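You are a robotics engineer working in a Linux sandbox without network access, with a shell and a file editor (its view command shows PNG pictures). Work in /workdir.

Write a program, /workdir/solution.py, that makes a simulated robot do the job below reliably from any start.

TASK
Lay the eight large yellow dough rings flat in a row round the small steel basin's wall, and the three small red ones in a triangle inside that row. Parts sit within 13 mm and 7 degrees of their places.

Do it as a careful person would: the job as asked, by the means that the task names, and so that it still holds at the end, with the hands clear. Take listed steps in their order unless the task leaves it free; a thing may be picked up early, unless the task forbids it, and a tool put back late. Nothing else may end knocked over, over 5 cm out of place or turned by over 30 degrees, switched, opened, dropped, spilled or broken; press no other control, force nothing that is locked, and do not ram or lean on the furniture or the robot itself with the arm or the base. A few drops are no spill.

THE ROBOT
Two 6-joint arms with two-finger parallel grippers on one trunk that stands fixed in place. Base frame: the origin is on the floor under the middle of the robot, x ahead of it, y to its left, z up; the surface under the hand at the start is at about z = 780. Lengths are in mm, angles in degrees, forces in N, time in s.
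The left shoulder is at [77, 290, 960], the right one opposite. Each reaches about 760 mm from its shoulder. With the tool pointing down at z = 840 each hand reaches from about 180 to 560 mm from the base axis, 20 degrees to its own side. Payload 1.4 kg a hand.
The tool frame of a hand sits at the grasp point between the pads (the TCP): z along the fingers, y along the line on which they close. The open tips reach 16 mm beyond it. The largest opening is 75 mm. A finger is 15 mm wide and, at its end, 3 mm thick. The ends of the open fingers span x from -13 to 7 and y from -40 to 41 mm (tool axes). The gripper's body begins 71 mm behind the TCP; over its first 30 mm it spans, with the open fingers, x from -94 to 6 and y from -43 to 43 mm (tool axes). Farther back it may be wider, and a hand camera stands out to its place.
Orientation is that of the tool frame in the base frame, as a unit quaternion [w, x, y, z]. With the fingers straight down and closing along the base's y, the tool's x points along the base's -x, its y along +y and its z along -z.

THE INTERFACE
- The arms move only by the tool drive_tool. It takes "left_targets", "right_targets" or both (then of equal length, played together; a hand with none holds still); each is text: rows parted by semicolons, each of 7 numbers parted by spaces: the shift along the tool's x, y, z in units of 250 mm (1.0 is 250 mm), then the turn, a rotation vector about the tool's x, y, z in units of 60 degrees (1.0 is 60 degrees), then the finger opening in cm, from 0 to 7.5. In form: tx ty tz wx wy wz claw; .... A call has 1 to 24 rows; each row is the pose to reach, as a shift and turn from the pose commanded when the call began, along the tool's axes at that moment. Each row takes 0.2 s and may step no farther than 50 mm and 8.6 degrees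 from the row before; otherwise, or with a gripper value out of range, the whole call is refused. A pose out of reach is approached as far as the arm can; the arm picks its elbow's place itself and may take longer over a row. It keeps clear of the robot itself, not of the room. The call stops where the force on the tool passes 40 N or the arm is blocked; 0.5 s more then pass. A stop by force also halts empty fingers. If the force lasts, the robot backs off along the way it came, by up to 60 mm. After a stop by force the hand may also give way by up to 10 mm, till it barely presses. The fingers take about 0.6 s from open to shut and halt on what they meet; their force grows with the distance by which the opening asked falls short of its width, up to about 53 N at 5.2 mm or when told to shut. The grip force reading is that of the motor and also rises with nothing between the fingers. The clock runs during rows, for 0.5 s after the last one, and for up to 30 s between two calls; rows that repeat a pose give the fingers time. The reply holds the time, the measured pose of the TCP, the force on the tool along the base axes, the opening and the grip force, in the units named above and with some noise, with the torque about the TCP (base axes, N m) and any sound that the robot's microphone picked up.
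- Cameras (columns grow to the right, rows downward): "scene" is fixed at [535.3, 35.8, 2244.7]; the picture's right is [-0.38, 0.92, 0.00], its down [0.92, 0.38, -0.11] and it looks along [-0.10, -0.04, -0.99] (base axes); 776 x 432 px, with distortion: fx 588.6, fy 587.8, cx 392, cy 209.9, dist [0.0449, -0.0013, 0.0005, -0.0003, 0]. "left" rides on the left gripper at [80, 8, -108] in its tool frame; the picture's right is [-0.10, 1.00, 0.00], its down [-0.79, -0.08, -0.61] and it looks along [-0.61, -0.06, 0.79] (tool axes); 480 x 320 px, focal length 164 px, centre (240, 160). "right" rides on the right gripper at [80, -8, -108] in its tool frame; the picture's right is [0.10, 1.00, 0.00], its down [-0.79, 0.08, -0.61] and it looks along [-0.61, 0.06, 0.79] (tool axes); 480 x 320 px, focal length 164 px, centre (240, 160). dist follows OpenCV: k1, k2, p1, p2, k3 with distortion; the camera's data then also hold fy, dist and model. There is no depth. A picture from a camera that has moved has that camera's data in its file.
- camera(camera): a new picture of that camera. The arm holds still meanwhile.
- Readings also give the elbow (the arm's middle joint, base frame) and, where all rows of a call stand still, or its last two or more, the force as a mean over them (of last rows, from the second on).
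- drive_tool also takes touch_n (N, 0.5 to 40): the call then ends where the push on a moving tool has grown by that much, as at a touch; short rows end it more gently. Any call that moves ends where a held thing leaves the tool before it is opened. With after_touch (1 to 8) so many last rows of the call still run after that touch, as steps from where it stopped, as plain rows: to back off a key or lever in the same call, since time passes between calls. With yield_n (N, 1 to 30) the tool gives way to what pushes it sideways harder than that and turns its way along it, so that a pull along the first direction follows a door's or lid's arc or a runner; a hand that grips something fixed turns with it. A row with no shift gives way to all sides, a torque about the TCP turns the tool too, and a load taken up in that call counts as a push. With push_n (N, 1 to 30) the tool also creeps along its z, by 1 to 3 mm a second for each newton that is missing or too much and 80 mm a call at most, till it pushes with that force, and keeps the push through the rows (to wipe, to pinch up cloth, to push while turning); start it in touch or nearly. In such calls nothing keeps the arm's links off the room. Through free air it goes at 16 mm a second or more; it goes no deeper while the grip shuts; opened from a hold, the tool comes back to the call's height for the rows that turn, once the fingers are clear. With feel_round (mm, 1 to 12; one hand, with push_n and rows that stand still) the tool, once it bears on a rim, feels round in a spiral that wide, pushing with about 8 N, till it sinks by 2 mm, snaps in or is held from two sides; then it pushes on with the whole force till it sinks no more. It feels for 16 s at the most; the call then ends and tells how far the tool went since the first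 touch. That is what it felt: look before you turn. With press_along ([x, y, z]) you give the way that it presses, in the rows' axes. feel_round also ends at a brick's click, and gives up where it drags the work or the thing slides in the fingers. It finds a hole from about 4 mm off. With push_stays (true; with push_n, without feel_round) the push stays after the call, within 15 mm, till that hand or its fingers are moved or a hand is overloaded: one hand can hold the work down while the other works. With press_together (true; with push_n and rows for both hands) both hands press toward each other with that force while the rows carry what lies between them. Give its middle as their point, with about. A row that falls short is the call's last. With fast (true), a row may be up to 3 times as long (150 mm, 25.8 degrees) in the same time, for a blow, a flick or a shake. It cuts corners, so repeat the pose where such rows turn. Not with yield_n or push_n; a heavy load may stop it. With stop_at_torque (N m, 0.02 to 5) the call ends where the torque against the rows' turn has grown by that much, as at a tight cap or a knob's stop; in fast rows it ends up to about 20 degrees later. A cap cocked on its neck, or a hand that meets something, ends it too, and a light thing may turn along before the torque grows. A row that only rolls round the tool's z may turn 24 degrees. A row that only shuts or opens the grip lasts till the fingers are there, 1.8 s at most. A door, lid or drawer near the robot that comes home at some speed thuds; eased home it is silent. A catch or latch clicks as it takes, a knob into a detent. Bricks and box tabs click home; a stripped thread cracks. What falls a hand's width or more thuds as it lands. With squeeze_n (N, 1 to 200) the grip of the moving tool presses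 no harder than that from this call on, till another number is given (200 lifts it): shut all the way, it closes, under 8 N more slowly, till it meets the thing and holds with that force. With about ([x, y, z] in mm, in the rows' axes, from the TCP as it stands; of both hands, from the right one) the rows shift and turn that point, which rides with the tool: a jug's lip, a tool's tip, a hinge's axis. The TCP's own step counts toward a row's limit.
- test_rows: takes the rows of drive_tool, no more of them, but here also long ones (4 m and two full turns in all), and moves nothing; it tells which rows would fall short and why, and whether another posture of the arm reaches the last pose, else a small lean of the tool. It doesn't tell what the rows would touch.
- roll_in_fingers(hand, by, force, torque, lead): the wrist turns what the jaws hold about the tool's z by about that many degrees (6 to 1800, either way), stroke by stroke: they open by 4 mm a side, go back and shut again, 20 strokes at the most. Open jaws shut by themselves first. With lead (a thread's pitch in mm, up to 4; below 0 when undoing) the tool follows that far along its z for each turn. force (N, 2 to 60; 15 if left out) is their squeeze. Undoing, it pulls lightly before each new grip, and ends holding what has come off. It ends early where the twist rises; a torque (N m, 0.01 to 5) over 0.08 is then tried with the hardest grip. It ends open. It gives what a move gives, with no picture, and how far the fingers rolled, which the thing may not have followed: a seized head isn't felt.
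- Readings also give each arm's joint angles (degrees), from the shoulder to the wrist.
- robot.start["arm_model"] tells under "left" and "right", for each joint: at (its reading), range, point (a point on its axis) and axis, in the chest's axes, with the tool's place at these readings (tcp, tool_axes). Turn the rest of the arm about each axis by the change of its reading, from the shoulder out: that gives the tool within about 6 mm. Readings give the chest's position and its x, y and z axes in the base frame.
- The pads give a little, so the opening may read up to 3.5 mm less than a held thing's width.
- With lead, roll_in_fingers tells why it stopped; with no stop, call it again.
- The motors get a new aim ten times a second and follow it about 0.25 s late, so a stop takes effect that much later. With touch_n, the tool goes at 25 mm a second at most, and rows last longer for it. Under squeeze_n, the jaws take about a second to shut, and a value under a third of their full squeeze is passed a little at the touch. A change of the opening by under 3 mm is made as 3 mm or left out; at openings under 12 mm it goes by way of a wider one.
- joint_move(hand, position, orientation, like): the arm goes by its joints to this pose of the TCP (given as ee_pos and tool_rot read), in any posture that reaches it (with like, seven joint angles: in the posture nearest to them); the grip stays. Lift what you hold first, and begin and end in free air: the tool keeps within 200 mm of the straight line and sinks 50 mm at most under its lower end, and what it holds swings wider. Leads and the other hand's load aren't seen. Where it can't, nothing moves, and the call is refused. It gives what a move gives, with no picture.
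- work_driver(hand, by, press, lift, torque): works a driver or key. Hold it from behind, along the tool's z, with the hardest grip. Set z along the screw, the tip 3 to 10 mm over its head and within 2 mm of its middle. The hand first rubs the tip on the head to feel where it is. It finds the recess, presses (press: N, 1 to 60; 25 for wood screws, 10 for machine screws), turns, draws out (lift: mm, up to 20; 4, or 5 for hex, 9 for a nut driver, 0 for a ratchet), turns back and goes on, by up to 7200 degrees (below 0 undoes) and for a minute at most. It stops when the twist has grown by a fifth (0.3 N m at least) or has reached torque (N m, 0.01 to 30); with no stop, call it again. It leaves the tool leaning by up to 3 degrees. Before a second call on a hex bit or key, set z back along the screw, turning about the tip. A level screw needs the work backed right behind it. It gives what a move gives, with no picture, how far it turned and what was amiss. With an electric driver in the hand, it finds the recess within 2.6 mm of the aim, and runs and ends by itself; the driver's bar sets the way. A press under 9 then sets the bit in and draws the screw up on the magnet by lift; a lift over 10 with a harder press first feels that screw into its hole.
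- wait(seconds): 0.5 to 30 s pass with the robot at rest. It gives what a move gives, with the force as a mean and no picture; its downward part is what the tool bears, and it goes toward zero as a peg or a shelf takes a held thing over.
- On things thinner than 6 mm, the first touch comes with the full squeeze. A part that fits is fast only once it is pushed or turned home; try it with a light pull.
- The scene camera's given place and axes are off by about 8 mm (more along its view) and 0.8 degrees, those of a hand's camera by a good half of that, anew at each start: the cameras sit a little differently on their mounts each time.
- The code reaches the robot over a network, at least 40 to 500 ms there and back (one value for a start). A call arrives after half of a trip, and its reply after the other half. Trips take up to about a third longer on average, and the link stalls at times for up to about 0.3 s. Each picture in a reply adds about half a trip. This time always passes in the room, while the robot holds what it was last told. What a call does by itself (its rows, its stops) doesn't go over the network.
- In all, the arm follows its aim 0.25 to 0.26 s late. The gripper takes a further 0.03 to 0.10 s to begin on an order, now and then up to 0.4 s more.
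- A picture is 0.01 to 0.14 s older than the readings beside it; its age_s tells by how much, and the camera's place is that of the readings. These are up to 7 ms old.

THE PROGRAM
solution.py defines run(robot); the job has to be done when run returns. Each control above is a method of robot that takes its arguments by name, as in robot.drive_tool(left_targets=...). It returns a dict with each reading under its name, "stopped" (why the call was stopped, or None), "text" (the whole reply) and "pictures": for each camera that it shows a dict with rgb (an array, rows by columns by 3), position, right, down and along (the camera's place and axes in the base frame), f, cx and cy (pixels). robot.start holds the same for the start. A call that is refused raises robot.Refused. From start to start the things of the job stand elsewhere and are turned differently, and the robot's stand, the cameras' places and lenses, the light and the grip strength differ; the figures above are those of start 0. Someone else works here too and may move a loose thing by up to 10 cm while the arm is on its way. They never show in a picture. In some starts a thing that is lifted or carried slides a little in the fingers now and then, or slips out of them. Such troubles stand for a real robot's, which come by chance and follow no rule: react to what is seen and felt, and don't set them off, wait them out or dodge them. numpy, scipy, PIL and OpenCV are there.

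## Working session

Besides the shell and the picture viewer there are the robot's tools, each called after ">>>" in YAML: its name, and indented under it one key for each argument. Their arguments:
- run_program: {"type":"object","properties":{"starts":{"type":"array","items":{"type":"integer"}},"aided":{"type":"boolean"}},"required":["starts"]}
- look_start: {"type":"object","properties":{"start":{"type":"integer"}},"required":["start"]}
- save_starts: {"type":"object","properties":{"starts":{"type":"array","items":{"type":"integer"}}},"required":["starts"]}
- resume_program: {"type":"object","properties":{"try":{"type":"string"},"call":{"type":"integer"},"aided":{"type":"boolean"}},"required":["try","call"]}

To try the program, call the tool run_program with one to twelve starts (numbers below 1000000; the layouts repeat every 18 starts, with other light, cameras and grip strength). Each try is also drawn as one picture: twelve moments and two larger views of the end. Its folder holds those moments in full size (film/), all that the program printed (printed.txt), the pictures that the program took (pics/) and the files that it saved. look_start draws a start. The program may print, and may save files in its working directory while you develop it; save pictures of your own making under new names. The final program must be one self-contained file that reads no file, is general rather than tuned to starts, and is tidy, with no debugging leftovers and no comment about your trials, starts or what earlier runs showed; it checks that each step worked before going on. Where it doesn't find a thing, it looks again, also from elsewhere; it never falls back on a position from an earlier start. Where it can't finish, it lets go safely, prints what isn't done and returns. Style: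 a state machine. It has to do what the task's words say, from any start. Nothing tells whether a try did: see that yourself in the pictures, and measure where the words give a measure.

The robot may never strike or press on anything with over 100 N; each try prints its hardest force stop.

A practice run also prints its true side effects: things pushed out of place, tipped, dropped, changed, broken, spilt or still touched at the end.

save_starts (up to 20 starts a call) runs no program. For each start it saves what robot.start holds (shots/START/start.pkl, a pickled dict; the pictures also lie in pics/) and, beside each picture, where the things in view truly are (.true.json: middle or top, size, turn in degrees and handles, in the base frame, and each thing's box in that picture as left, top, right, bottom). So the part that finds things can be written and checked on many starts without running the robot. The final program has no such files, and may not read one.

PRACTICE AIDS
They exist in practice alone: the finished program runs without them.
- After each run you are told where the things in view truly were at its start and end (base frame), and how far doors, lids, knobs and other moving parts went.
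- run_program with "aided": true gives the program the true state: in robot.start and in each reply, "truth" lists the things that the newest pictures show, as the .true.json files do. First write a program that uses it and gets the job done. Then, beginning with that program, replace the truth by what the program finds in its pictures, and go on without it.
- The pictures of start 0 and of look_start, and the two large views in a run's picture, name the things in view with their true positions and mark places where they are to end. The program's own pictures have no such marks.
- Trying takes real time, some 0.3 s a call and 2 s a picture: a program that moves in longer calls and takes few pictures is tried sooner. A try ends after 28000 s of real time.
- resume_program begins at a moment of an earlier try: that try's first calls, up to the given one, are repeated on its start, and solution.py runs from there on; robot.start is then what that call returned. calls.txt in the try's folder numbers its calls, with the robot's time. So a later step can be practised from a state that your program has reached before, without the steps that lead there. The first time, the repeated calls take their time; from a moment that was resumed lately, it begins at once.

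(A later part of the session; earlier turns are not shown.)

```bash
cd /workdir; cat dev/p0_head.py dev/p2_arm.py
```

```text
"""Lay eight yellow dough rings round the basin's wall and three red ones inside them.

The job is a state machine that looks afresh before every transfer:

    SURVEY -> CALIBRATE -> SURVEY -> DECIDE -> APPROACH -> GRASP -> CARRY -> LAY -> INSPECT
           -> SURVEY -> DECIDE -> ... -> INSPECT -> SURVEY -> DECIDE -> FINISH

SEARCH looks for rings that the scene camera doesn't show, and RECOVER follows any stop.

The scene camera tells what lies where; the hand cameras guide each grasp and each
setting down.  A ring is held across its width, too lightly to dent it.  Where the hand
that reaches a ring does not reach its place, it lays it down within reach of the other.

Lengths are in mm and angles in degrees, in the base frame unless said otherwise.
"""
from collections import Counter
from contextlib import suppress
from copy import copy
from dataclasses import dataclass, field, replace
from enum import Enum

import cv2
import numpy as np
from scipy import ndimage
from scipy.optimize import least_squares
from scipy.spatial.transform import Rotation

# The things of the job.
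TABLE_Z = 780.0
BOARD_Z = 792.0
FLOOR_Z = 784.0                               # the basin's floor
FLOOR_RADIUS = 103.0
RIM_Z, RIM_RADIUS, RIM_TUBE = 815.0, 119.0, 2.5
TUBE = 5.0                                    # radius of the strand of dough
RADIUS = {"yellow": 21.7, "red": 13.7}        # of the circle that the strand follows
COUNT = {"yellow": 8, "red": 3}
PATTERN = {"yellow": 75.0, "red": 25.5}       # from the basin's middle to the rings' middles
GRIP = {"yellow": 46.5, "red": 34.5}          # the opening that holds a ring with about 2 N
TOLERANCE = 8.0                               # a ring farther than this from its place is laid anew

# The hand, in its tool frame.
TIP_Z = 16.0
FINGER_Z = np.r_[TIP_Z:-25:-4, -32, -42, -52]                 # where a finger's sections are taken
FINGER_BACK = np.minimum(-2.5 - 1.05 * (TIP_Z - FINGER_Z), -5)
FINGER_FRONT = np.minimum(5 + 0.4 * (TIP_Z - FINGER_Z), 7)
FINGER_THICKNESS = np.interp(FINGER_Z, [-52, -37, -22, -11, 16], [24, 15, 7.5, 5.5, 3])
FINGERTIP = np.array([3.5, 1.7, TIP_Z])       # the corner that the camera sees; y from the pad
PINCH_X = -1.0                                # where the pads meet a ring
BODY = ((-94, 7), (-43, 43), (-110, -71))
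WRIST = ((-90, 0), (-45, 45), (-200, -150))
CAMERA = ((62, 98), (-23, 23), (-125, -92))

UP = np.array([0.0, 0.0, 1.0])
DOWNWARD = np.diag([-1.0, 1.0, -1.0])         # the tool's axes with the fingers straight down


# ---------------------------------------------------------------------------- geometry

def norm(v):
    return np.linalg.norm(v, axis=-1)


def unit(v):
    return v / np.maximum(norm(v), 1e-9)[..., None]


def turn(vector):
    """The rotation matrices of rotation vectors (radians)."""
    return Rotation.from_rotvec(np.array(vector, float)).as_matrix()


def turn_vector(matrix):
    return Rotation.from_matrix(matrix).as_rotvec()


def about(axis, degrees):
    """Rotations by the given angles about axis 0, 1 or 2."""
    return turn(np.multiply.outer(np.radians(degrees), np.eye(3)[axis]))


def heading(degrees):
    """Level unit vectors."""
    a = np.radians(degrees)
    return np.stack([np.cos(a), np.sin(a), np.zeros_like(a)], -1)


def bearing(v):
    return np.degrees(np.arctan2(v[..., 1], v[..., 0]))


def angle_between(a, b):
    return np.degrees(np.arccos(np.clip(np.sum(a * b, -1), -1, 1)))


def apart(a, b):
    """The level distance between points."""
    return norm((a - b)[..., :2])


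def at_height(point, z):
    return np.array([point[0], point[1], z])


def spokes(normal, count):
    """Unit vectors spread evenly round a normal."""
    first = unit(np.cross(normal, [0.6, 0.8, 0.0]))
    a = np.arange(count) * 2 * np.pi / count
    return np.outer(np.cos(a), first) + np.outer(np.sin(a), np.cross(normal, first))


def corners(box):
    return np.stack(np.meshgrid(*box), -1).reshape(-1, 3).astype(float)


def finger(opening, side):
    """Points round one finger (side -1 or 1): six for each section, from the tip up."""
    x = np.repeat(np.linspace(FINGER_BACK, FINGER_FRONT, 3, axis=1), 2, axis=1)
    y = side * (opening / 2 + np.outer(FINGER_THICKNESS, [0, 1] * 3))
    return np.stack(np.broadcast_arrays(x, y, FINGER_Z[:, None]), -1)


def fingertips(opening):
    return np.vstack([finger(opening, side)[0] for side in (-1, 1)])


def shrink(vector, by):
    """What is left of a vector beyond a dead zone."""
    return unit(vector) * max(norm(vector) - by, 0)


def excess(value, scale):
    """A cost that grows as the square of a positive value."""
    return (np.maximum(value, 0) / scale) ** 2


@dataclass(eq=False)
class Ring:
    kind: str
    centre: np.ndarray
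    normal: np.ndarray = field(default_factory=UP.copy)
    quality: float = 0.0                      # the share of its visible outline that was found
    sightings: list = field(default_factory=list)     # (view, centre in that view)
    examined: bool = False                    # a hand camera has measured how it lies
    faulty: bool = False                      # it rests on another ring or on the wall
    tries: int = 0

    @property
    def radius(self):
        return RADIUS[self.kind]

    @property
    def width(self):
        return 2 * (self.radius + TUBE)

    @property
    def tilt(self):
        return float(angle_between(self.normal, UP))

    def carried(self, position, rotation):
        """From the frame of a tool at this pose to the base frame."""
        return Ring(self.kind, position + rotation @ self.centre, rotation @ self.normal)

    def in_tool(self, position, rotation):
        return self.carried(-position @ rotation, rotation.T)

    def distance(self, points):
        """From points to the ring's surface."""
        d = points - self.centre
        along = d @ self.normal
        across = np.sqrt(np.maximum(np.sum(d * d, -1) - along ** 2, 0))
        return np.hypot(across - self.radius, along) - TUBE



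# ---------------------------------------------------------------------------- the arms

JOINTS = [0, 1, 3, 4, 5, 6]                   # of the seven readings; the third is a dummy
ELBOW, ROLL = 2, 5
TRAVEL_Z = 842.0                              # fingertips and rings pass over the basin from here up
SQUEEZE = 3.0                                 # N: the fingers never close harder than this
FELT = 0.6                                    # N: the least squeeze that tells of a ring
TOUCH = 2.0                                   # N: a push that ends a careful move
SIZE_TRUST = {"steel": 0.6, "yellow": 0.55, "red": 0.18}      # in the distance that a thing's size tells of


class Stopped(Exception):
    """The robot ended a move early."""


class Slipping(Stopped):
    """The robot took the held thing for lost; a light grip may set that off, too."""


class Touch(Stopped):
    """A careful move has met something."""


def posture(azimuth, pitch, yaw, roll):
    """The tool's axes for the angles of the arm's plane and of the wrist."""
    return about(2, azimuth) @ about(1, pitch) @ about(0, yaw) @ about(2, roll) @ DOWNWARD


def wrist_angles(azimuth, rotation):
    """The inverse of posture: pitch, yaw and roll."""
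    m = about(2, -azimuth) @ rotation @ DOWNWARD
    return np.degrees([np.arctan2(m[..., 0, 2], m[..., 2, 2]), -np.arcsin(np.clip(m[..., 1, 2], -1, 1)),
                       np.arctan2(m[..., 1, 0], m[..., 1, 1])])


def upward(rotation):
    """The steepest way up that keeps a ring midway between the fingers."""
    return unit(UP - rotation[:, 1] * rotation[2, 1])


def phasor(degrees):
    return np.exp(1j * np.radians(degrees))


class Kinematics:
    """An arm that swings about the vertical, pitches thrice, yaws and rolls.

    Points in the arm's plane are complex numbers: height + 1j * distance from the base.
    """

    def __init__(self, start, side):
        model = start["arm_model"][side]
        chest, origin = np.array(start["chest axes"]), np.array(start["chest position"])
        points = np.array(model["point"])[JOINTS] @ chest + origin
        axes = np.array(model["axis"])[JOINTS] @ chest
        tool = Rotation.from_matrix((np.array(model["tool_axes"]) @ chest).T).as_matrix()
        wrist = points[5] + axes[5] * ((points[4] - points[5]) @ axes[5])
        outward = unit(np.cross(axes[1], UP))
        self.base = at_height(points[0], 0.0)
        self.wrist = (wrist - np.array(model["tcp"]) @ chest - origin) @ tool
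        chain = (np.vstack([points[1:4], wrist]) - self.base) @ (UP + 1j * outward)
        upper, fore, link = np.diff(chain)
        pitch, yaw, roll = wrist_angles(bearing(outward), tool)
        self.shoulder, self.upper, self.fore = chain[0], abs(upper), abs(fore)
        self.link = link / phasor(pitch)
        # The angles of the plane, the links and the wrist are gearing @ joints + zero.
        self.gearing = np.diag(np.sign([axes[0] @ UP, 1, 1, 1, axes[4] @ outward, axes[5] @ UP]))
        self.gearing[[2, 3, 3], [1, 1, 2]] = 1
        angles = np.r_[bearing(outward), np.angle([upper, fore], deg=True), pitch, yaw, roll]
        self.zero = angles - self.gearing @ np.array(model["at"])[JOINTS]
        self.limits = np.array(model["range"])[JOINTS].T
        self.limits[0, ELBOW] = self.zero[1] - self.zero[2] + 7       # just short of straight

    def forward(self, joints):
        azimuth, upper, fore, pitch, yaw, roll = (joints @ self.gearing.T + self.zero).T
        rotation = posture(azimuth, pitch, yaw, roll)
        wrist = self.shoulder + self.upper * phasor(upper) + self.fore * phasor(fore) + self.link * phasor(pitch)
        place = self.base + heading(azimuth) * wrist.imag[..., None] + UP * wrist.real[..., None]
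        return place - rotation @ self.wrist, rotation

    def inverse(self, position, rotation):
        """The joints for tool poses; out of reach, the elbow comes out straight."""
        wrist = position + rotation @ self.wrist - self.base
        azimuth = bearing(wrist)
        pitch, yaw, roll = wrist_angles(azimuth, rotation)
        span = wrist[..., 2] + 1j * norm(wrist[..., :2]) - self.shoulder - self.link * phasor(pitch)
        cosine = (abs(span) ** 2 - self.upper ** 2 - self.fore ** 2) / (2 * self.upper * self.fore)
        bend = np.degrees(np.arccos(np.clip(cosine, -1, 1)))
        upper = np.angle(span / (self.upper + self.fore * phasor(bend)), deg=True)
        return self.joints_for(np.stack([azimuth, upper, upper + bend, pitch, yaw, roll], -1))

    def joints_for(self, angles):
        return (angles - self.zero) @ np.linalg.inv(self.gearing).T

    def outreach(self, joints):
        """How far the wrist is held out from the shoulder."""
        _, upper, fore, *_ = self.gearing @ joints + self.zero
        return (self.upper * phasor(upper) + self.fore * phasor(fore)).imag

    def margins(self, joints):
        return np.minimum(joints - self.limits[0], self.limits[1] - joints)

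    def between(self, first, last):
        """Joints that ease the tool from one pose to another, straight in height and radius."""
        (start, end), turns = self.forward(np.array([first, last]))
        angle = max(np.degrees(norm(turn_vector(turns[0].T @ turns[1]))), abs(last - first)[[0, ROLL]].max())
        count = int(np.ceil(max(norm(end - start) / 26, angle / 5))) + 1
        part = 0.5 - 0.5 * np.cos(np.pi * np.arange(1, count + 1) / count)
        plain = first + np.outer(part, last - first)
        ends = np.array([(bearing(p - self.base), apart(p, self.base), p[2]) for p in (start, end)])
        azimuth, radius, height = (ends[0] + np.outer(part, ends[1] - ends[0])).T
        places = self.base + heading(azimuth) * radius[:, None] + np.outer(height, UP)
        exact = self.inverse(places, self.forward(plain)[1])
        return np.where((self.margins(exact) > 0).all(1)[:, None], exact, plain)


class Arm:
    """An arm with its hand and camera, corrected for joint friction and for crooked readings."""
    FRICTION = np.array([0.5, 0.37, 1.0, 1.13, 0.9, 0.82])    # by how much a moving motor trails its aim
    SAG = np.array([0.0, 0.0, 0.21, 0.0, 0.0, 0.0])           # and by how much its load drags it on
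    PER_MM = np.outer([0.0033, 0.0007], np.eye(6)[1])         # both grow with the arm's outreach
    PLAY = np.array([0.2, 0.06, 0.04, 0.08, 0.1, 0.05])       # by how much a link trails its motor
    SPREAD = np.array([2.5, 2.5, 2.5, 2.5, 2.5, 3.0, 25.0, 25.0, 4.0])    # of offsets and shift

    def __init__(self, robot, side, arms):
        self.robot, self.side, self.arms = robot, side, arms
        self.kinematics = Kinematics(robot.start, side)
        self.aim = self.motors(robot.start)   # the joints of the commanded pose
        self.read(robot.start)
        self.opening = self.width
        self.forget()
        view = View(robot.start["pictures"][side])
        position, rotation = self.pose()
        self.mount = self.given_mount = (view.position - position) @ rotation
        self.mount_axes = rotation.T @ view.axes
        self.tip_rays = {-1: [], 1: []}       # from the camera to each fingertip, in the tool frame
        self.parked = False
        self.gripped = self.held = None       # the ring in the tool frame: as taken, and as last seen

    # Poses

    def motors(self, reply):
        rotation = Rotation.from_quat(np.roll(reply[self.side + "_tool_rot"], -1)).as_matrix()
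        return self.kinematics.inverse(np.array(reply[self.side + "_ee_pos"]), rotation)

    def settle(self, motors):
        self.joints = motors - self.PLAY * np.clip((self.aim - motors) / 0.15, -1, 1)

    def read(self, reply):
        self.settle(self.motors(reply))
        self.width = reply[self.side + "_gripper_width"]
        self.squeeze = reply[self.side + "_gripper_force"]
        if reply["stopped"]:                  # then both arms are told to stay where they are
            for arm in self.arms:
                arm.aim = arm.motors(reply)
            reason = reply["stopped"]
            raise (Slipping if "left the tool" in reason else Touch if "as was asked" in reason else Stopped)(reason)

    def pose(self):
        position, rotation = self.kinematics.forward(self.joints + self.offsets)
        return position + self.shift, rotation

    def solve(self, position, rotation):
        return self.kinematics.inverse(position - self.shift, rotation) - self.offsets

    def strain(self, position, rotation):
        """A cost for poses near the end of the arm's reach; infinite for those beyond it."""
        margins = self.kinematics.margins(self.solve(position, rotation))
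        cost = excess([10, 10, 24, 10, 10, 10] - margins, np.array([5, 5, 12, 5, 5, 8])).sum(-1)
        return np.where((margins > [4, 4, 9, 3, 4, 4]).all(-1), cost, np.inf)

    def overhang(self, rotation):
        """How far the fingertips, or the ring that they hold, reach below the TCP."""
        lowest = (fingertips(self.opening) @ rotation[2]).min()
        if self.held:
            ring = self.held.carried(np.zeros(3), rotation)
            lowest = min(lowest, ring.centre[2] - ring.radius * norm(ring.normal[:2]) - TUBE)
        return -lowest

    def over(self, place, rotation, gap):
        """Where the TCP is when the held ring hangs over a place, with this gap under all."""
        return at_height(place - rotation @ self.held.centre, place[2] - TUBE + gap + self.overhang(rotation))

    def tucked(self, azimuth):
        """Joints with the hand drawn in high above the table."""
        return self.kinematics.joints_for(np.array([azimuth, 8.0, 84.0, 0.0, 0.0, 0.0]))

    def azimuth(self, joints):
        return (self.kinematics.gearing @ joints + self.kinematics.zero)[0]

    # Moves

    def lag(self, joints, way):
        """How far the aims have to be ahead of joints that turn this way (signs)."""
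        friction, sag = [self.FRICTION, self.SAG] + self.PER_MM * self.kinematics.outreach(joints)
        return way * (friction + self.PLAY) - sag

    def drive(self, aims, openings, **options):
        """Give the robot a row for each aim (joints) and opening."""
        openings = np.broadcast_to(openings, len(aims))
        for i in range(0, len(aims), 24):
            origin, frame = self.kinematics.forward(self.aim)
            positions, rotations = self.kinematics.forward(np.array(aims[i:i + 24]))
            rows = np.column_stack([(positions - origin) @ frame / 250,
                                    np.degrees(turn_vector(frame.T @ rotations)) / 60, openings[i:i + 24] / 10])
            text = "; ".join(" ".join(f"{value:.6f}" for value in row) for row in rows)
            reply = self.robot.drive_tool(**{self.side + "_targets": text}, **options)
            self.aim, self.opening = aims[i:i + 24][-1], openings[i:i + 24][-1]
            self.read(reply)

    def glide(self, aims, stride=46.0, **options):
        """Pass through the aims in rows of at most this stride, and come to rest."""
        rows = []
        for first, last in zip([self.aim, *aims], aims):
            (start, end), turns = self.kinematics.forward(np.array([first, last]))
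            angle = np.degrees(norm(turn_vector(turns[0].T @ turns[1])))
            rows.extend(np.linspace(first, last, int(max(norm(end - start) / stride, angle / 8)) + 2)[1:])
        self.drive(rows + [rows[-1]] * 2, self.opening, **options)

    def lead(self, path):
        """The aims that lead each joint along a path by as much as it trails."""
        aims, aim, reached, way = [], self.aim, self.joints, np.zeros(6, int)
        for joints in path:
            moving = abs(joints - reached) > 0.08
            new_way = np.where(moving, np.sign(joints - reached), way).astype(int)
            if (new_way != way).any() and not way.all():      # take up the slack before setting off
                aim = np.where(new_way != way, reached + self.lag(reached, new_way), aim)
                aims.append(aim)
            aim = np.where(moving, joints + self.lag(joints, new_way), aim)
            aims.append(aim)
            reached, way = np.where(moving, joints, reached), new_way
        return aims

    def follow(self, goals):
        """Move through the goals (joints); whether a slip was real is left to the next look."""
        for _ in range(8):
            path = [self.joints]
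            for goal in np.clip(goals, *self.kinematics.limits):
                path.extend(self.kinematics.between(path[-1], goal))
            with suppress(Slipping):
                return self.glide(self.lead(path[1:]))
        raise Stopped("the ring keeps slipping")

    def travel(self, position, rotation):
        """Go to a pose at travelling height, from another such pose or from the parking place."""
        goal = self.solve(position, rotation)
        goals = [self.tucked(self.azimuth(goal)), goal] if self.parked else [goal]
        self.parked = False
        self.follow(goals)

    def hover(self, position, rotation):
        self.travel(at_height(position, TRAVEL_Z + self.overhang(rotation)), rotation)

    def descent(self, position, rotation):
        """Joints for a lower pose, pitched a little if that spares the shoulder and elbow from turning back."""
        pitches = np.arange(-3, 3.1, 0.25)
        axis = heading(self.azimuth(self.joints) + 90)
        goals = self.solve(position, turn(np.outer(np.radians(pitches), axis)) @ rotation)
        onward = (goals - self.joints)[:, 1:4] * (1, 1, -1)
        cost = excess(abs(pitches), 1.5) + excess((0.7, 1.2, 1.0) - onward, np.array([0.5, 1.0, 1.0])).sum(1)
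        return np.clip(goals[np.argmin(cost)], *self.kinematics.limits)

    def lower(self, position, rotation):
        self.follow([self.descent(position, rotation)])

    def touch_down(self, position, rotation, beyond):
        """Creep down to a pose and a little beyond, then cease to push; tells whether the hand met something."""
        end, stopped_at = position - beyond * upward(rotation), np.inf
        for _ in range(4):
            aims = self.lead([self.descent(end, rotation)])
            try:
                self.glide(aims[:1])          # taking up the slack would pass for a touch
                self.glide(aims[-1:], 2.5, touch_n=TOUCH)
            except (Touch, Slipping):
                height = self.pose()[0][2]
                dbg("    stop at %.1f" % (height - position[2]))  #DBG
                if height < position[2] + 4 or height > stopped_at - 1:
                    break
                stopped_at = height
            else:
                with suppress(Slipping):
                    self.glide([self.joints + self.lag(self.joints, 0)])
                break
        return self.pose()[0][2] > end[2] + 2.5

    def rise(self):
        """Go straight up to travelling height."""
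        position, rotation = self.pose()
        self.follow([self.solve(at_height(position, max(position[2], TRAVEL_Z + self.overhang(rotation))), rotation)])

    def park(self):
        """Swing out of the scene camera's view; the move by joints also sets the commanded pose anew."""
        if self.parked:
            return
        self.follow([self.tucked(self.azimuth(self.joints))])
        goal = self.tucked(75.0 * np.sign(self.kinematics.base[1]))
        position, rotation = self.kinematics.forward(goal)
        reply = self.robot.joint_move(hand=self.side, position=position.tolist(),
                                      orientation=np.roll(Rotation.from_matrix(rotation).as_quat(), 1).tolist(),
                                      like=np.insert(goal, 2, 0.0).tolist())
        self.aim = goal
        self.read(reply)
        self.parked = True

    # The fingers

    def open(self, opening, squeeze=200.0):
        with suppress(Slipping):
            self.drive([self.aim] * 2, opening, squeeze_n=squeeze)

    def take(self, ring):
        """Close on a ring (in the tool frame), too lightly to dent it."""
        for _ in range(3):
            self.open(GRIP[ring.kind], SQUEEZE)
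            dbg("    stroke %.1f / %.1f" % (self.width, self.squeeze))  #DBG
            if self.width < self.opening + 1.5:
                break
        self.gripped = self.held = ring

    def let_go(self, opening):
        self.gripped = self.held = None
        self.open(opening)
        self.rise()

    # The camera

    def look(self):
        """A picture, posed in the table's frame, with the hand itself masked."""
        view = View(self.robot.camera(camera=self.side)["pictures"][self.side])
        rotation = view.axes @ self.mount_axes.T
        self.settle(self.kinematics.inverse(view.position - rotation @ self.given_mount, rotation))
        position, rotation = self.pose()
        view.position, view.axes = position + rotation @ self.mount, rotation @ self.mount_axes
        parts = [corners(((-30, 9), np.array([-1, 1]) * max(48, self.width / 2 + 28), (-100, -66)))]
        for side in (-1, 1):
            parts += [finger(self.width, side)[:11], finger(self.width, side)[10:]]
        for part in parts:
            view.hide(position + part @ rotation.T)
        return view

    def check_held(self, view):
        """See how the ring now sits in the fingers, and mask it; tells whether it is seen or felt."""
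        position, rotation = self.pose()
        guess = self.gripped.carried(position, rotation)
        round_again = view.unsquashed(guess.centre, rotation[:, 1], self.width / (guess.width + 0.6))
        seen = locate_ring(round_again, guess, 7.5, (4, 4, 2), 10.0)
        dbg_held(self, self.gripped, seen)  #DBG
        found = seen is not None and seen.quality > 0.6 and norm(seen.centre - guess.centre) < 16
        if found:
            seen = seen.in_tool(position, rotation)
            shift, ray = seen.centre - self.gripped.centre, unit(seen.centre - self.mount)
            along = ray * (shift @ ray)       # this shows only in the ring's size
            pivot = shrink(np.cross(self.gripped.normal, seen.normal) * (0, 1, 0), np.radians(5))
            self.held = Ring(seen.kind, seen.centre - along + shrink(along, 2), turn(pivot) @ self.gripped.normal)
        ring = self.held.carried(position, rotation)
        view.hide(ring.centre + ring.width / 2 * spokes(ring.normal, 16), 4)
        return found or self.squeeze > FELT

    @staticmethod
    def wide_tip(side):
        return (FINGERTIP + (0, 37.5, 0)) * (1, side, 1)

    def sight_fingertips(self, wide):
        """Find the fingertips in a picture taken wide open, against one taken nearly shut."""
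        self.open(12.0)
        narrow = self.look()
        position, rotation = self.pose()
        for side, rays in self.tip_rays.items():
            ray = find_fingertip(wide, narrow, position + rotation @ self.wide_tip(side))
            if ray is not None:
                rays.append(ray @ rotation)

    def fit_mount(self):
        """Place the camera on the hand where the rays to both fingertips meet."""
        matrix, pull = np.eye(3) / 400, self.given_mount / 400
        for side, rays in self.tip_rays.items():
            if rays:
                ray = unit(np.median(rays, 0))
                across = np.eye(3) - np.outer(ray, ray)
                matrix, pull = matrix + across, pull + across @ self.wide_tip(side)
        self.mount = np.linalg.solve(matrix, pull)

    def knows_fingertips(self):
        """Whether most sightings of each fingertip, and at least two, agree."""
        return all(rays and np.sum(angle_between(unit(np.median(rays, 0)), np.array(rays)) < 0.2) >= 2
                   for rays in self.tip_rays.values())

    def note(self, view, seen, place):
        """Remember that what the view shows as seen (a ring or the rim) lies at place on the table."""
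        point = (seen.centre - view.position) @ view.axes
        distance, along = norm(point), np.outer(unit(point), unit(point))
        sideways, lengthways = 1.5 + distance / 300, 1 + distance ** 2 / (18000 * SIZE_TRUST[seen.kind])
        self.landmarks.append((self.joints, point, (np.eye(3) - along) / sideways + along / lengthways, place.copy()))

    def note_touch(self, height):
        """Remember that the lower fingertip stands on a surface of this height."""
        position, rotation = self.pose()
        tips = fingertips(self.width)
        tip, up = tips[np.argmin(tips @ rotation[2])], rotation[2] @ self.mount_axes
        self.landmarks.append((self.joints, (tip - self.mount) @ self.mount_axes, np.outer(up, up) / 1.2,
                               at_height(position + rotation @ tip, height)))

    def anchor(self, view, seen, place):
        """Shift the arm's frame, till the next refit, so that what is seen comes to lie at place."""
        ray, shift = seen.centre - view.position, place - seen.centre
        shift -= ray * (1 - SIZE_TRUST[seen.kind]) * shift[2] / ray[2]
        self.shift, view.position = self.shift + shift, view.position + shift

    def forget(self):
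        self.offsets, self.shift = np.zeros(6), np.zeros(3)       # from the readings to the table
        self.landmarks = []                   # (joints, point in the camera's frame, weights, place on the table)

    def refit(self):
        """Fit the joints' offsets and the shift to all landmarks."""
        if not self.landmarks:
            return
        joints, points, weights, places = map(np.array, zip(*self.landmarks))

        def misfits(x):
            position, rotation = self.kinematics.forward(joints + x[:6])
            in_tool = np.einsum("ni,nij->nj", places - position - x[6:], rotation)
            error = (in_tool - self.mount) @ self.mount_axes - points
            return np.r_[np.einsum("nij,nj->ni", weights, error).ravel(), x / self.SPREAD]

        fit = least_squares(misfits, np.r_[self.offsets, self.shift], loss="soft_l1", x_scale=self.SPREAD)
        self.offsets, self.shift = fit.x[:6], fit.x[6:]
```

```bash
cd /workdir; cat dev/p3_plan.py
```

```text
# ---------------------------------------------------------------------------- the table

def opened(mask, size):
    """A mask without its parts that are narrower than so many cells."""
    return ndimage.binary_opening(mask, np.ones((size, size)))


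def cells_of(mask):
    return np.argwhere(mask)[:, ::-1].astype(np.int32)


class Table:
    """What a scene picture shows: the basin, the boards, the rings and any other things."""

    def __init__(self, view, basin):
        self.basin = basin                    # the middle of its rim
        self.phase = dict.fromkeys(COUNT, 0.0)            # how the row and the triangle are turned
        grid = self.grid = Grid(*WORKSPACE)
        yellowness, redness, light = (np.nan_to_num(grid.resample(view, image, BOARD_Z))
                                      for image in (view.yellowness, view.redness, view.rgb[..., 1]))
        cloth = (yellowness > view.cloth - 0.13) & (abs(redness) < 0.1)
        redness -= np.median(redness[cloth])
        cloth &= (redness > -0.03) | (light > 0.8 * np.median(light[cloth]))
        top = np.zeros(cloth.shape, np.uint8)
        cv2.fillConvexPoly(top, cv2.convexHull(cells_of(opened(cloth, 7))), 1)
        covered = (top == 1) & ~cloth & (apart(grid.xy, basin[:2]) > RIM_RADIUS + 10) & (redness < 0.3)

        wood = opened(covered & (redness > 0.04) & (yellowness < view.cloth - 0.1), 4)
        grain = ndimage.gaussian_gradient_magnitude(light, 1) / (light + 1)
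        labels, count = ndimage.label(wood)
        boards = np.zeros(wood.shape, np.uint8)
        for label in range(1, count + 1):
            part = labels == label
            box = cv2.minAreaRect(cells_of(part))
            plain = np.median(grain[part]) < 0.032
            if plain and min(box[1]) * grid.CELL > 60 and part.sum() > 0.45 * np.prod(box[1]):
                cv2.fillConvexPoly(boards, np.int32(np.round(16 * cv2.boxPoints(box))), 1, shift=4)
        outside, inside = (ndimage.distance_transform_edt(boards == value) for value in (0, 1))
        self.off_board = ndimage.gaussian_filter((outside - inside) * grid.CELL, 1.5)
        others = opened(covered & (self.off_board > 8), 15) | (light == 0)      # or what is out of sight
        self.others = ndimage.binary_dilation(others, iterations=12)

        self.rings = []
        view.allow_for_glare(basin)
        for ring in find_rings(view, grid, self.resting, (30, 30, 1.5), 6.0):
            if self.lacks(ring.kind):
                self.rings.append(self.resting(ring.kind, ring.centre))

    def inherit(self, earlier):
        """Take over what was known of the rings that have not moved, or that this picture misses."""
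        for old in earlier.rings:
            ring = self.ring_at(old.kind, old.centre, 18)
            if ring:
                ring.tries = max(ring.tries, old.tries)
                if old.examined and apart(ring.centre, old.centre) < 8:
                    ring.centre[2], ring.normal = old.centre[2], old.normal
                    ring.examined, ring.faulty = True, old.faulty
            elif self.lacks(old.kind):
                self.rings.append(old)
        for kind, phase in earlier.phase.items():
            centres = [ring.centre for ring in self.rings if ring.kind == kind and self.holds(ring.centre)]
            self.phase[kind] = max([phase] + [bearing(centre - self.basin) for centre in centres], key=lambda turned:
                                   sum(apart(self.places(kind, turned), c).min() < TOLERANCE for c in centres))

    def take_in(self, seen):
        """Bring the rings on the boards up to date with those that a hand camera has seen."""
        for ring in seen:
            if self.holds(ring.centre):       # the steel mirrors rings that aren't there
                continue
            known = self.ring_at(ring.kind, ring.centre, 12)
            if known:
                known.centre = at_height(ring.centre, known.centre[2])
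            else:
                self.rings.append(self.resting(ring.kind, ring.centre))

    def ring_at(self, kind, point, within):
        return next((ring for ring in self.rings if ring.kind == kind and apart(ring.centre, point) < within), None)

    def lacks(self, kind):
        return sum(ring.kind == kind for ring in self.rings) < COUNT[kind]

    def holds(self, point):
        """Whether a point lies over the basin."""
        return apart(point, self.basin) < RIM_RADIUS

    def resting(self, kind, point):
        """A ring as it would lie at a point: flat, or leaning on a board's edge."""
        point = at_height(point, TABLE_Z + TUBE)
        beyond = self.grid.look_up(self.off_board, point)
        if self.holds(point):
            return Ring(kind, at_height(point, FLOOR_Z + TUBE))
        if beyond < 0:
            return Ring(kind, at_height(point, BOARD_Z + TUBE))
        if beyond > RADIUS[kind] + 2:
            return Ring(kind, point)
        around = spokes(UP, 12)
        away = unit(self.grid.look_up(self.off_board, point + 8 * around) @ around)
        lean = np.arctan2(BOARD_Z - TABLE_Z, RADIUS[kind] + beyond)
        return Ring(kind, point + UP * RADIUS[kind] * np.sin(lean), UP * np.cos(lean) + away * np.sin(lean))

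    def seat(self, ring, normal):
        """Set how a ring leans, and with that how high its middle lies."""
        by_edge = abs(self.grid.look_up(self.off_board, ring.centre)) < ring.width / 2 + 4
        propped = by_edge or self.gaps(ring.kind, ring.centre, ring).min() < 0
        if angle_between(normal, UP) < 10 or not propped:
            ring.normal, base = UP, self.height(ring.centre + 8 * spokes(UP, 4)).max()
        else:
            ring.normal, base = normal, self.height(ring.centre + ring.radius * unit(at_height(normal, 0)))
        ring.centre = at_height(ring.centre, base + TUBE + ring.radius * norm(ring.normal[:2]))
        ring.examined = True

    def height(self, points):
        """Of the floor, board or cloth under points."""
        outside = np.where(self.grid.look_up(self.off_board, points) < 3, BOARD_Z, TABLE_Z)
        return np.where(self.holds(points), FLOOR_Z, outside)

    def wall_distance(self, points):
        """From points to the basin's wall, taken in a section through its middle."""
        foot, top = np.array([FLOOR_RADIUS + RIM_TUBE, FLOOR_Z]), np.array([RIM_RADIUS, RIM_Z])
        offset = np.stack([apart(points, self.basin), points[..., 2]], -1) - foot
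        part = np.clip(offset @ (top - foot) / np.sum((top - foot) ** 2), 0, 1)
        return norm(offset - part[..., None] * (top - foot)) - RIM_TUBE

    def places(self, kind, phase=None):
        """Where the rings of a kind belong."""
        angles = (self.phase[kind] if phase is None else phase) + 360 * np.arange(COUNT[kind]) / COUNT[kind]
        return at_height(self.basin, FLOOR_Z + TUBE) + PATTERN[kind] * heading(angles)

    def is_placed(self, ring):
        return not ring.faulty and apart(self.places(ring.kind), ring.centre).min() < TOLERANCE

    def is_doubtful(self, ring):
        """Whether a ring lies in its place, but so close to the wall or another that it may rest on it."""
        wall, *others = self.gaps(ring.kind, ring.centre, ring)
        return self.is_placed(ring) and not ring.examined and min(wall + 3, *others, 1) < 0.5

    def shows(self, point):
        """Whether the middle of the basin or of a ring is at a point."""
        return any(apart(point, middle) < 6 for middle in [self.basin] + [ring.centre for ring in self.rings])

    def free_places(self, kind):
        """The places that still want a ring, the farthest from the robot first."""
        placed = [ring for ring in self.rings if ring.kind == kind and self.is_placed(ring)]
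        free = [place for place in self.places(kind) if all(apart(place, ring.centre) > TOLERANCE for ring in placed)]
        return sorted(free, key=lambda place: -norm(place[:2]))

    def gaps(self, kind, points, but=None):
        """For a ring at each point: its gap to the basin's wall (first) and to each other ring."""
        outer = RADIUS[kind] + TUBE
        wall = np.where(self.holds(points), FLOOR_RADIUS - outer - apart(points, self.basin), 50.0)
        return np.array([wall] + [apart(points, ring.centre) - outer - ring.radius - TUBE
                                  for ring in self.rings if ring is not but])

    def roomiest(self, kind, place, but=None):
        """The point near a place that leaves a ring room all round, and its least gap."""
        steps = np.arange(-6, 6.1, 0.5)
        shifts = corners((steps, steps, [0]))
        shifts = shifts[norm(shifts) <= 6]
        gaps = self.gaps(kind, place + shifts, but)
        best = np.argmin(excess(1 - gaps[0], 1) + excess(3 - gaps[1:], 1).sum(0) + excess(norm(shifts), 2))
        return place + shifts[best], gaps[:, best].min()

    def spare_spots(self, kind, but=None):
        """Points on the bare boards and in the basin where a ring can be laid aside."""
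        cells = self.grid.xy[::12, ::12][self.off_board[::12, ::12] < -RADIUS[kind] - 8]
        spots = [at_height(cell, BOARD_Z + TUBE) for cell in cells]
        spots += [at_height(self.basin, FLOOR_Z + TUBE) + shift
                  for shift in np.vstack([np.zeros(3), 30 * spokes(UP, 6), 60 * spokes(UP, 12)])]
        return [spot for spot in spots if self.gaps(kind, spot, but).min() > 8]


# ---------------------------------------------------------------------------- planning

DETOUR_COST = 6.0                             # of laying a ring down on the way
CLOSING, SLANT, _ = corners((np.arange(0, 360, 6), np.arange(-45, 46, 5), [0])).T
POSTURES = about(2, CLOSING) @ about(1, SLANT) @ DOWNWARD     # all with the fingertips level


@dataclass
class Grips:
    """Ways for a hand to hold a ring across its width; each field has one entry for each way."""
    rotation: np.ndarray
    position: np.ndarray
    normal: np.ndarray                        # the ring's normal in the tool frame
    cost: np.ndarray

    def __getitem__(self, index):
        return Grips(*(values[index] for values in vars(self).values()))

    def best(self, count):
        order = np.argsort(self.cost)[:count]
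        return self[order[np.isfinite(self.cost[order])]]


def approach_opening(table, ring):
    return ring.width + (8 if table.holds(ring.centre) else 16)


def find_grips(arm, table, ring, picking, but, pinch_x=PINCH_X):
    """The ways to take a ring where it lies, or to lay one there; but is the ring that moves."""
    rotation = turn(unit(np.cross(UP, ring.normal)) * np.radians(ring.tilt)) @ POSTURES
    opening = approach_opening(table, ring) if picking else GRIP[ring.kind] + 3

    # The fingers go as far past the middle of the strand as the surface under them lets them.
    ends = np.vstack([fingertips(opening), fingertips(GRIP[ring.kind])]) - (pinch_x, 0, TIP_Z)
    ends = ring.centre + ends @ rotation.swapaxes(1, 2)
    surface = np.maximum(table.height(ends), ring.centre[2] - TUBE if ring.tilt < 10 else TABLE_Z)
    depth = np.minimum((ends[..., 2] - surface).min(1) / np.maximum(-rotation[:, 2, 2], 0.1), 6.0)
    position = ring.centre - rotation[:, :, 0] * pinch_x - rotation[:, :, 2] * (TIP_Z - depth)[:, None]

    normal = ring.normal @ rotation
    cost = excess(angle_between(-rotation[:, :, 2], UP), 30)
    if picking:
        cost += excess(abs(SLANT), 35) + excess(4 - depth, 2)
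        cost += excess(angle_between(normal, unit(arm.mount - FINGERTIP)) - 45, 14)
    cost[depth < (0.5 if picking else -3)] = np.inf
    above = position + (TRAVEL_Z + TUBE - ring.centre[2]) * UP
    cost += np.maximum(arm.strain(position, rotation), arm.strain(above, rotation))
    grips = Grips(rotation, position, normal, cost).best(600)

    hand = np.vstack([finger(opening, -1).reshape(-1, 3), finger(opening, 1).reshape(-1, 3),
                      corners(BODY), corners(CAMERA), corners(WRIST)])
    points = grips.position[:, None] + hand @ grips.rotation.swapaxes(1, 2)
    tips, upper = points[:, hand[:, 2] > -10], points[:, hand[:, 2] < -10]
    clear = (upper[..., 2] - table.height(upper)).min(1)
    if apart(ring.centre, table.basin) < RIM_RADIUS + 150:
        clear = np.minimum(clear, table.wall_distance(points).min(1))
    for other in table.rings:
        if other is not but and apart(other.centre, ring.centre) < 100:
            clear = np.minimum(clear, other.distance(tips).min(1))
    over_others = table.grid.look_up(table.others, points[:, ::4]).sum(1)
    grips.cost += np.where(clear > 0, excess(7 - clear, 2.5), np.inf) + np.sqrt(4 * over_others)
    return grips.best(300)


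def pair_up(picks, drops):
    """The cheapest pick for any of the drops, and that cost; a ring keeps its slant in the fingers."""
    if not len(picks.cost) or not len(drops.cost):
        return None, np.inf
    slant = np.degrees(np.arccos(np.clip(picks.normal @ drops.normal.T, -1, 1)))
    cost = picks.cost[:, None] + drops.cost + np.where(slant < 42, excess(slant, 12), np.inf)
    best = np.argmin(cost.min(1))
    return picks[best], cost[best].min()


@dataclass
class Transfer:
    """A ring's way to a place."""
    arm: Arm
    ring: Ring
    place: np.ndarray
    grip: Grips
    cost: float


def cheapest(transfers):
    best = min(transfers, key=lambda transfer: transfer.cost, default=None)
    return best if best and np.isfinite(best.cost) else None


def plan_transfer(arms, table, rings, place):
    """The best transfer of one of these rings to a place, or to a spot on the way there; or None.

    With place None, the ring is only to be laid aside.
    """
    kind, moved = rings[0].kind, rings[0] if len(rings) == 1 else None
    picks = {(arm, ring): find_grips(arm, table, ring, True, ring) for arm in arms for ring in rings}

    def grips_at(point, picking):
        return {arm: find_grips(arm, table, Ring(kind, point), picking, moved) for arm in arms}

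    def transfers_to(point, drops, extra):
        for (arm, ring), ways in picks.items():
            grip, cost = pair_up(ways, drops[arm])
            yield Transfer(arm, ring, point, grip, cost + extra + 2 * ring.tries * (moved is None))

    options = []
    if place is not None:
        drops = grips_at(place, False)
        options = list(transfers_to(place, drops, 0.0))
        if cheapest(options) and cheapest(options).cost < DETOUR_COST + 1:
            return cheapest(options)
    spots = [spot for spot in table.spare_spots(kind, moved) if all(apart(spot, r.centre) > 20 for r in rings)]
    spots = [spot for spot in spots if place is not None or not table.holds(spot)]
    shared = sorted(spots, key=lambda spot: max(apart(spot, arm.kinematics.base) for arm in arms))[:6]
    for spot in shared + sorted(spots, key=lambda spot: apart(spot, rings[0].centre))[:3]:
        onward = 0.0
        if place is not None:
            onward = min(pair_up(ways, drops[arm])[1] for arm, ways in grips_at(spot, True).items())
        options += transfers_to(spot, grips_at(spot, False), onward + DETOUR_COST)
    return cheapest(options)


def plan_drop(arm, table, place):
    """The tool's axes for laying the held ring flat at a place, or None."""
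    drops = find_grips(arm, table, Ring(arm.held.kind, place), False, None, arm.held.centre[0])
    drops.cost += excess(angle_between(drops.normal, arm.held.normal), 12)
    return next(iter(drops.best(1).rotation), None)


def viewpoint(arm, table, point, roll, distance=270.0):
    """A pose from which the hand camera sees a point just beyond the fingers, or None."""
    pitch, yaw, turned = corners((np.arange(-40, 21, 5), np.arange(-30, 31, 10), roll + np.arange(-60, 61, 20))).T
    rotation = posture(bearing(point - arm.kinematics.base), pitch, yaw, turned)
    sight = arm.mount + distance * arm.mount_axes @ unit(np.array([0, -0.27, 1]))
    position = point - rotation @ sight
    slant = angle_between(rotation @ (arm.mount - sight), UP)
    cost = arm.strain(position, rotation) + excess(slant, 20) + excess(abs(turned - roll), 25) + excess(abs(yaw), 25)
    lowest = position[:, 2] + (rotation[:, 2] @ fingertips(75.0).T).min(1)
    cost[(lowest < TRAVEL_Z) | (apart(position, arm.kinematics.base) < 200)] = np.inf
    if table:
        hand = position[:, None] + np.vstack([corners(BODY), corners(CAMERA)]) @ rotation.swapaxes(1, 2)
        cost += table.grid.look_up(table.others, hand).sum(1)
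    best = np.argmin(cost)
    return (position[best], rotation[best]) if np.isfinite(cost[best]) else None
```

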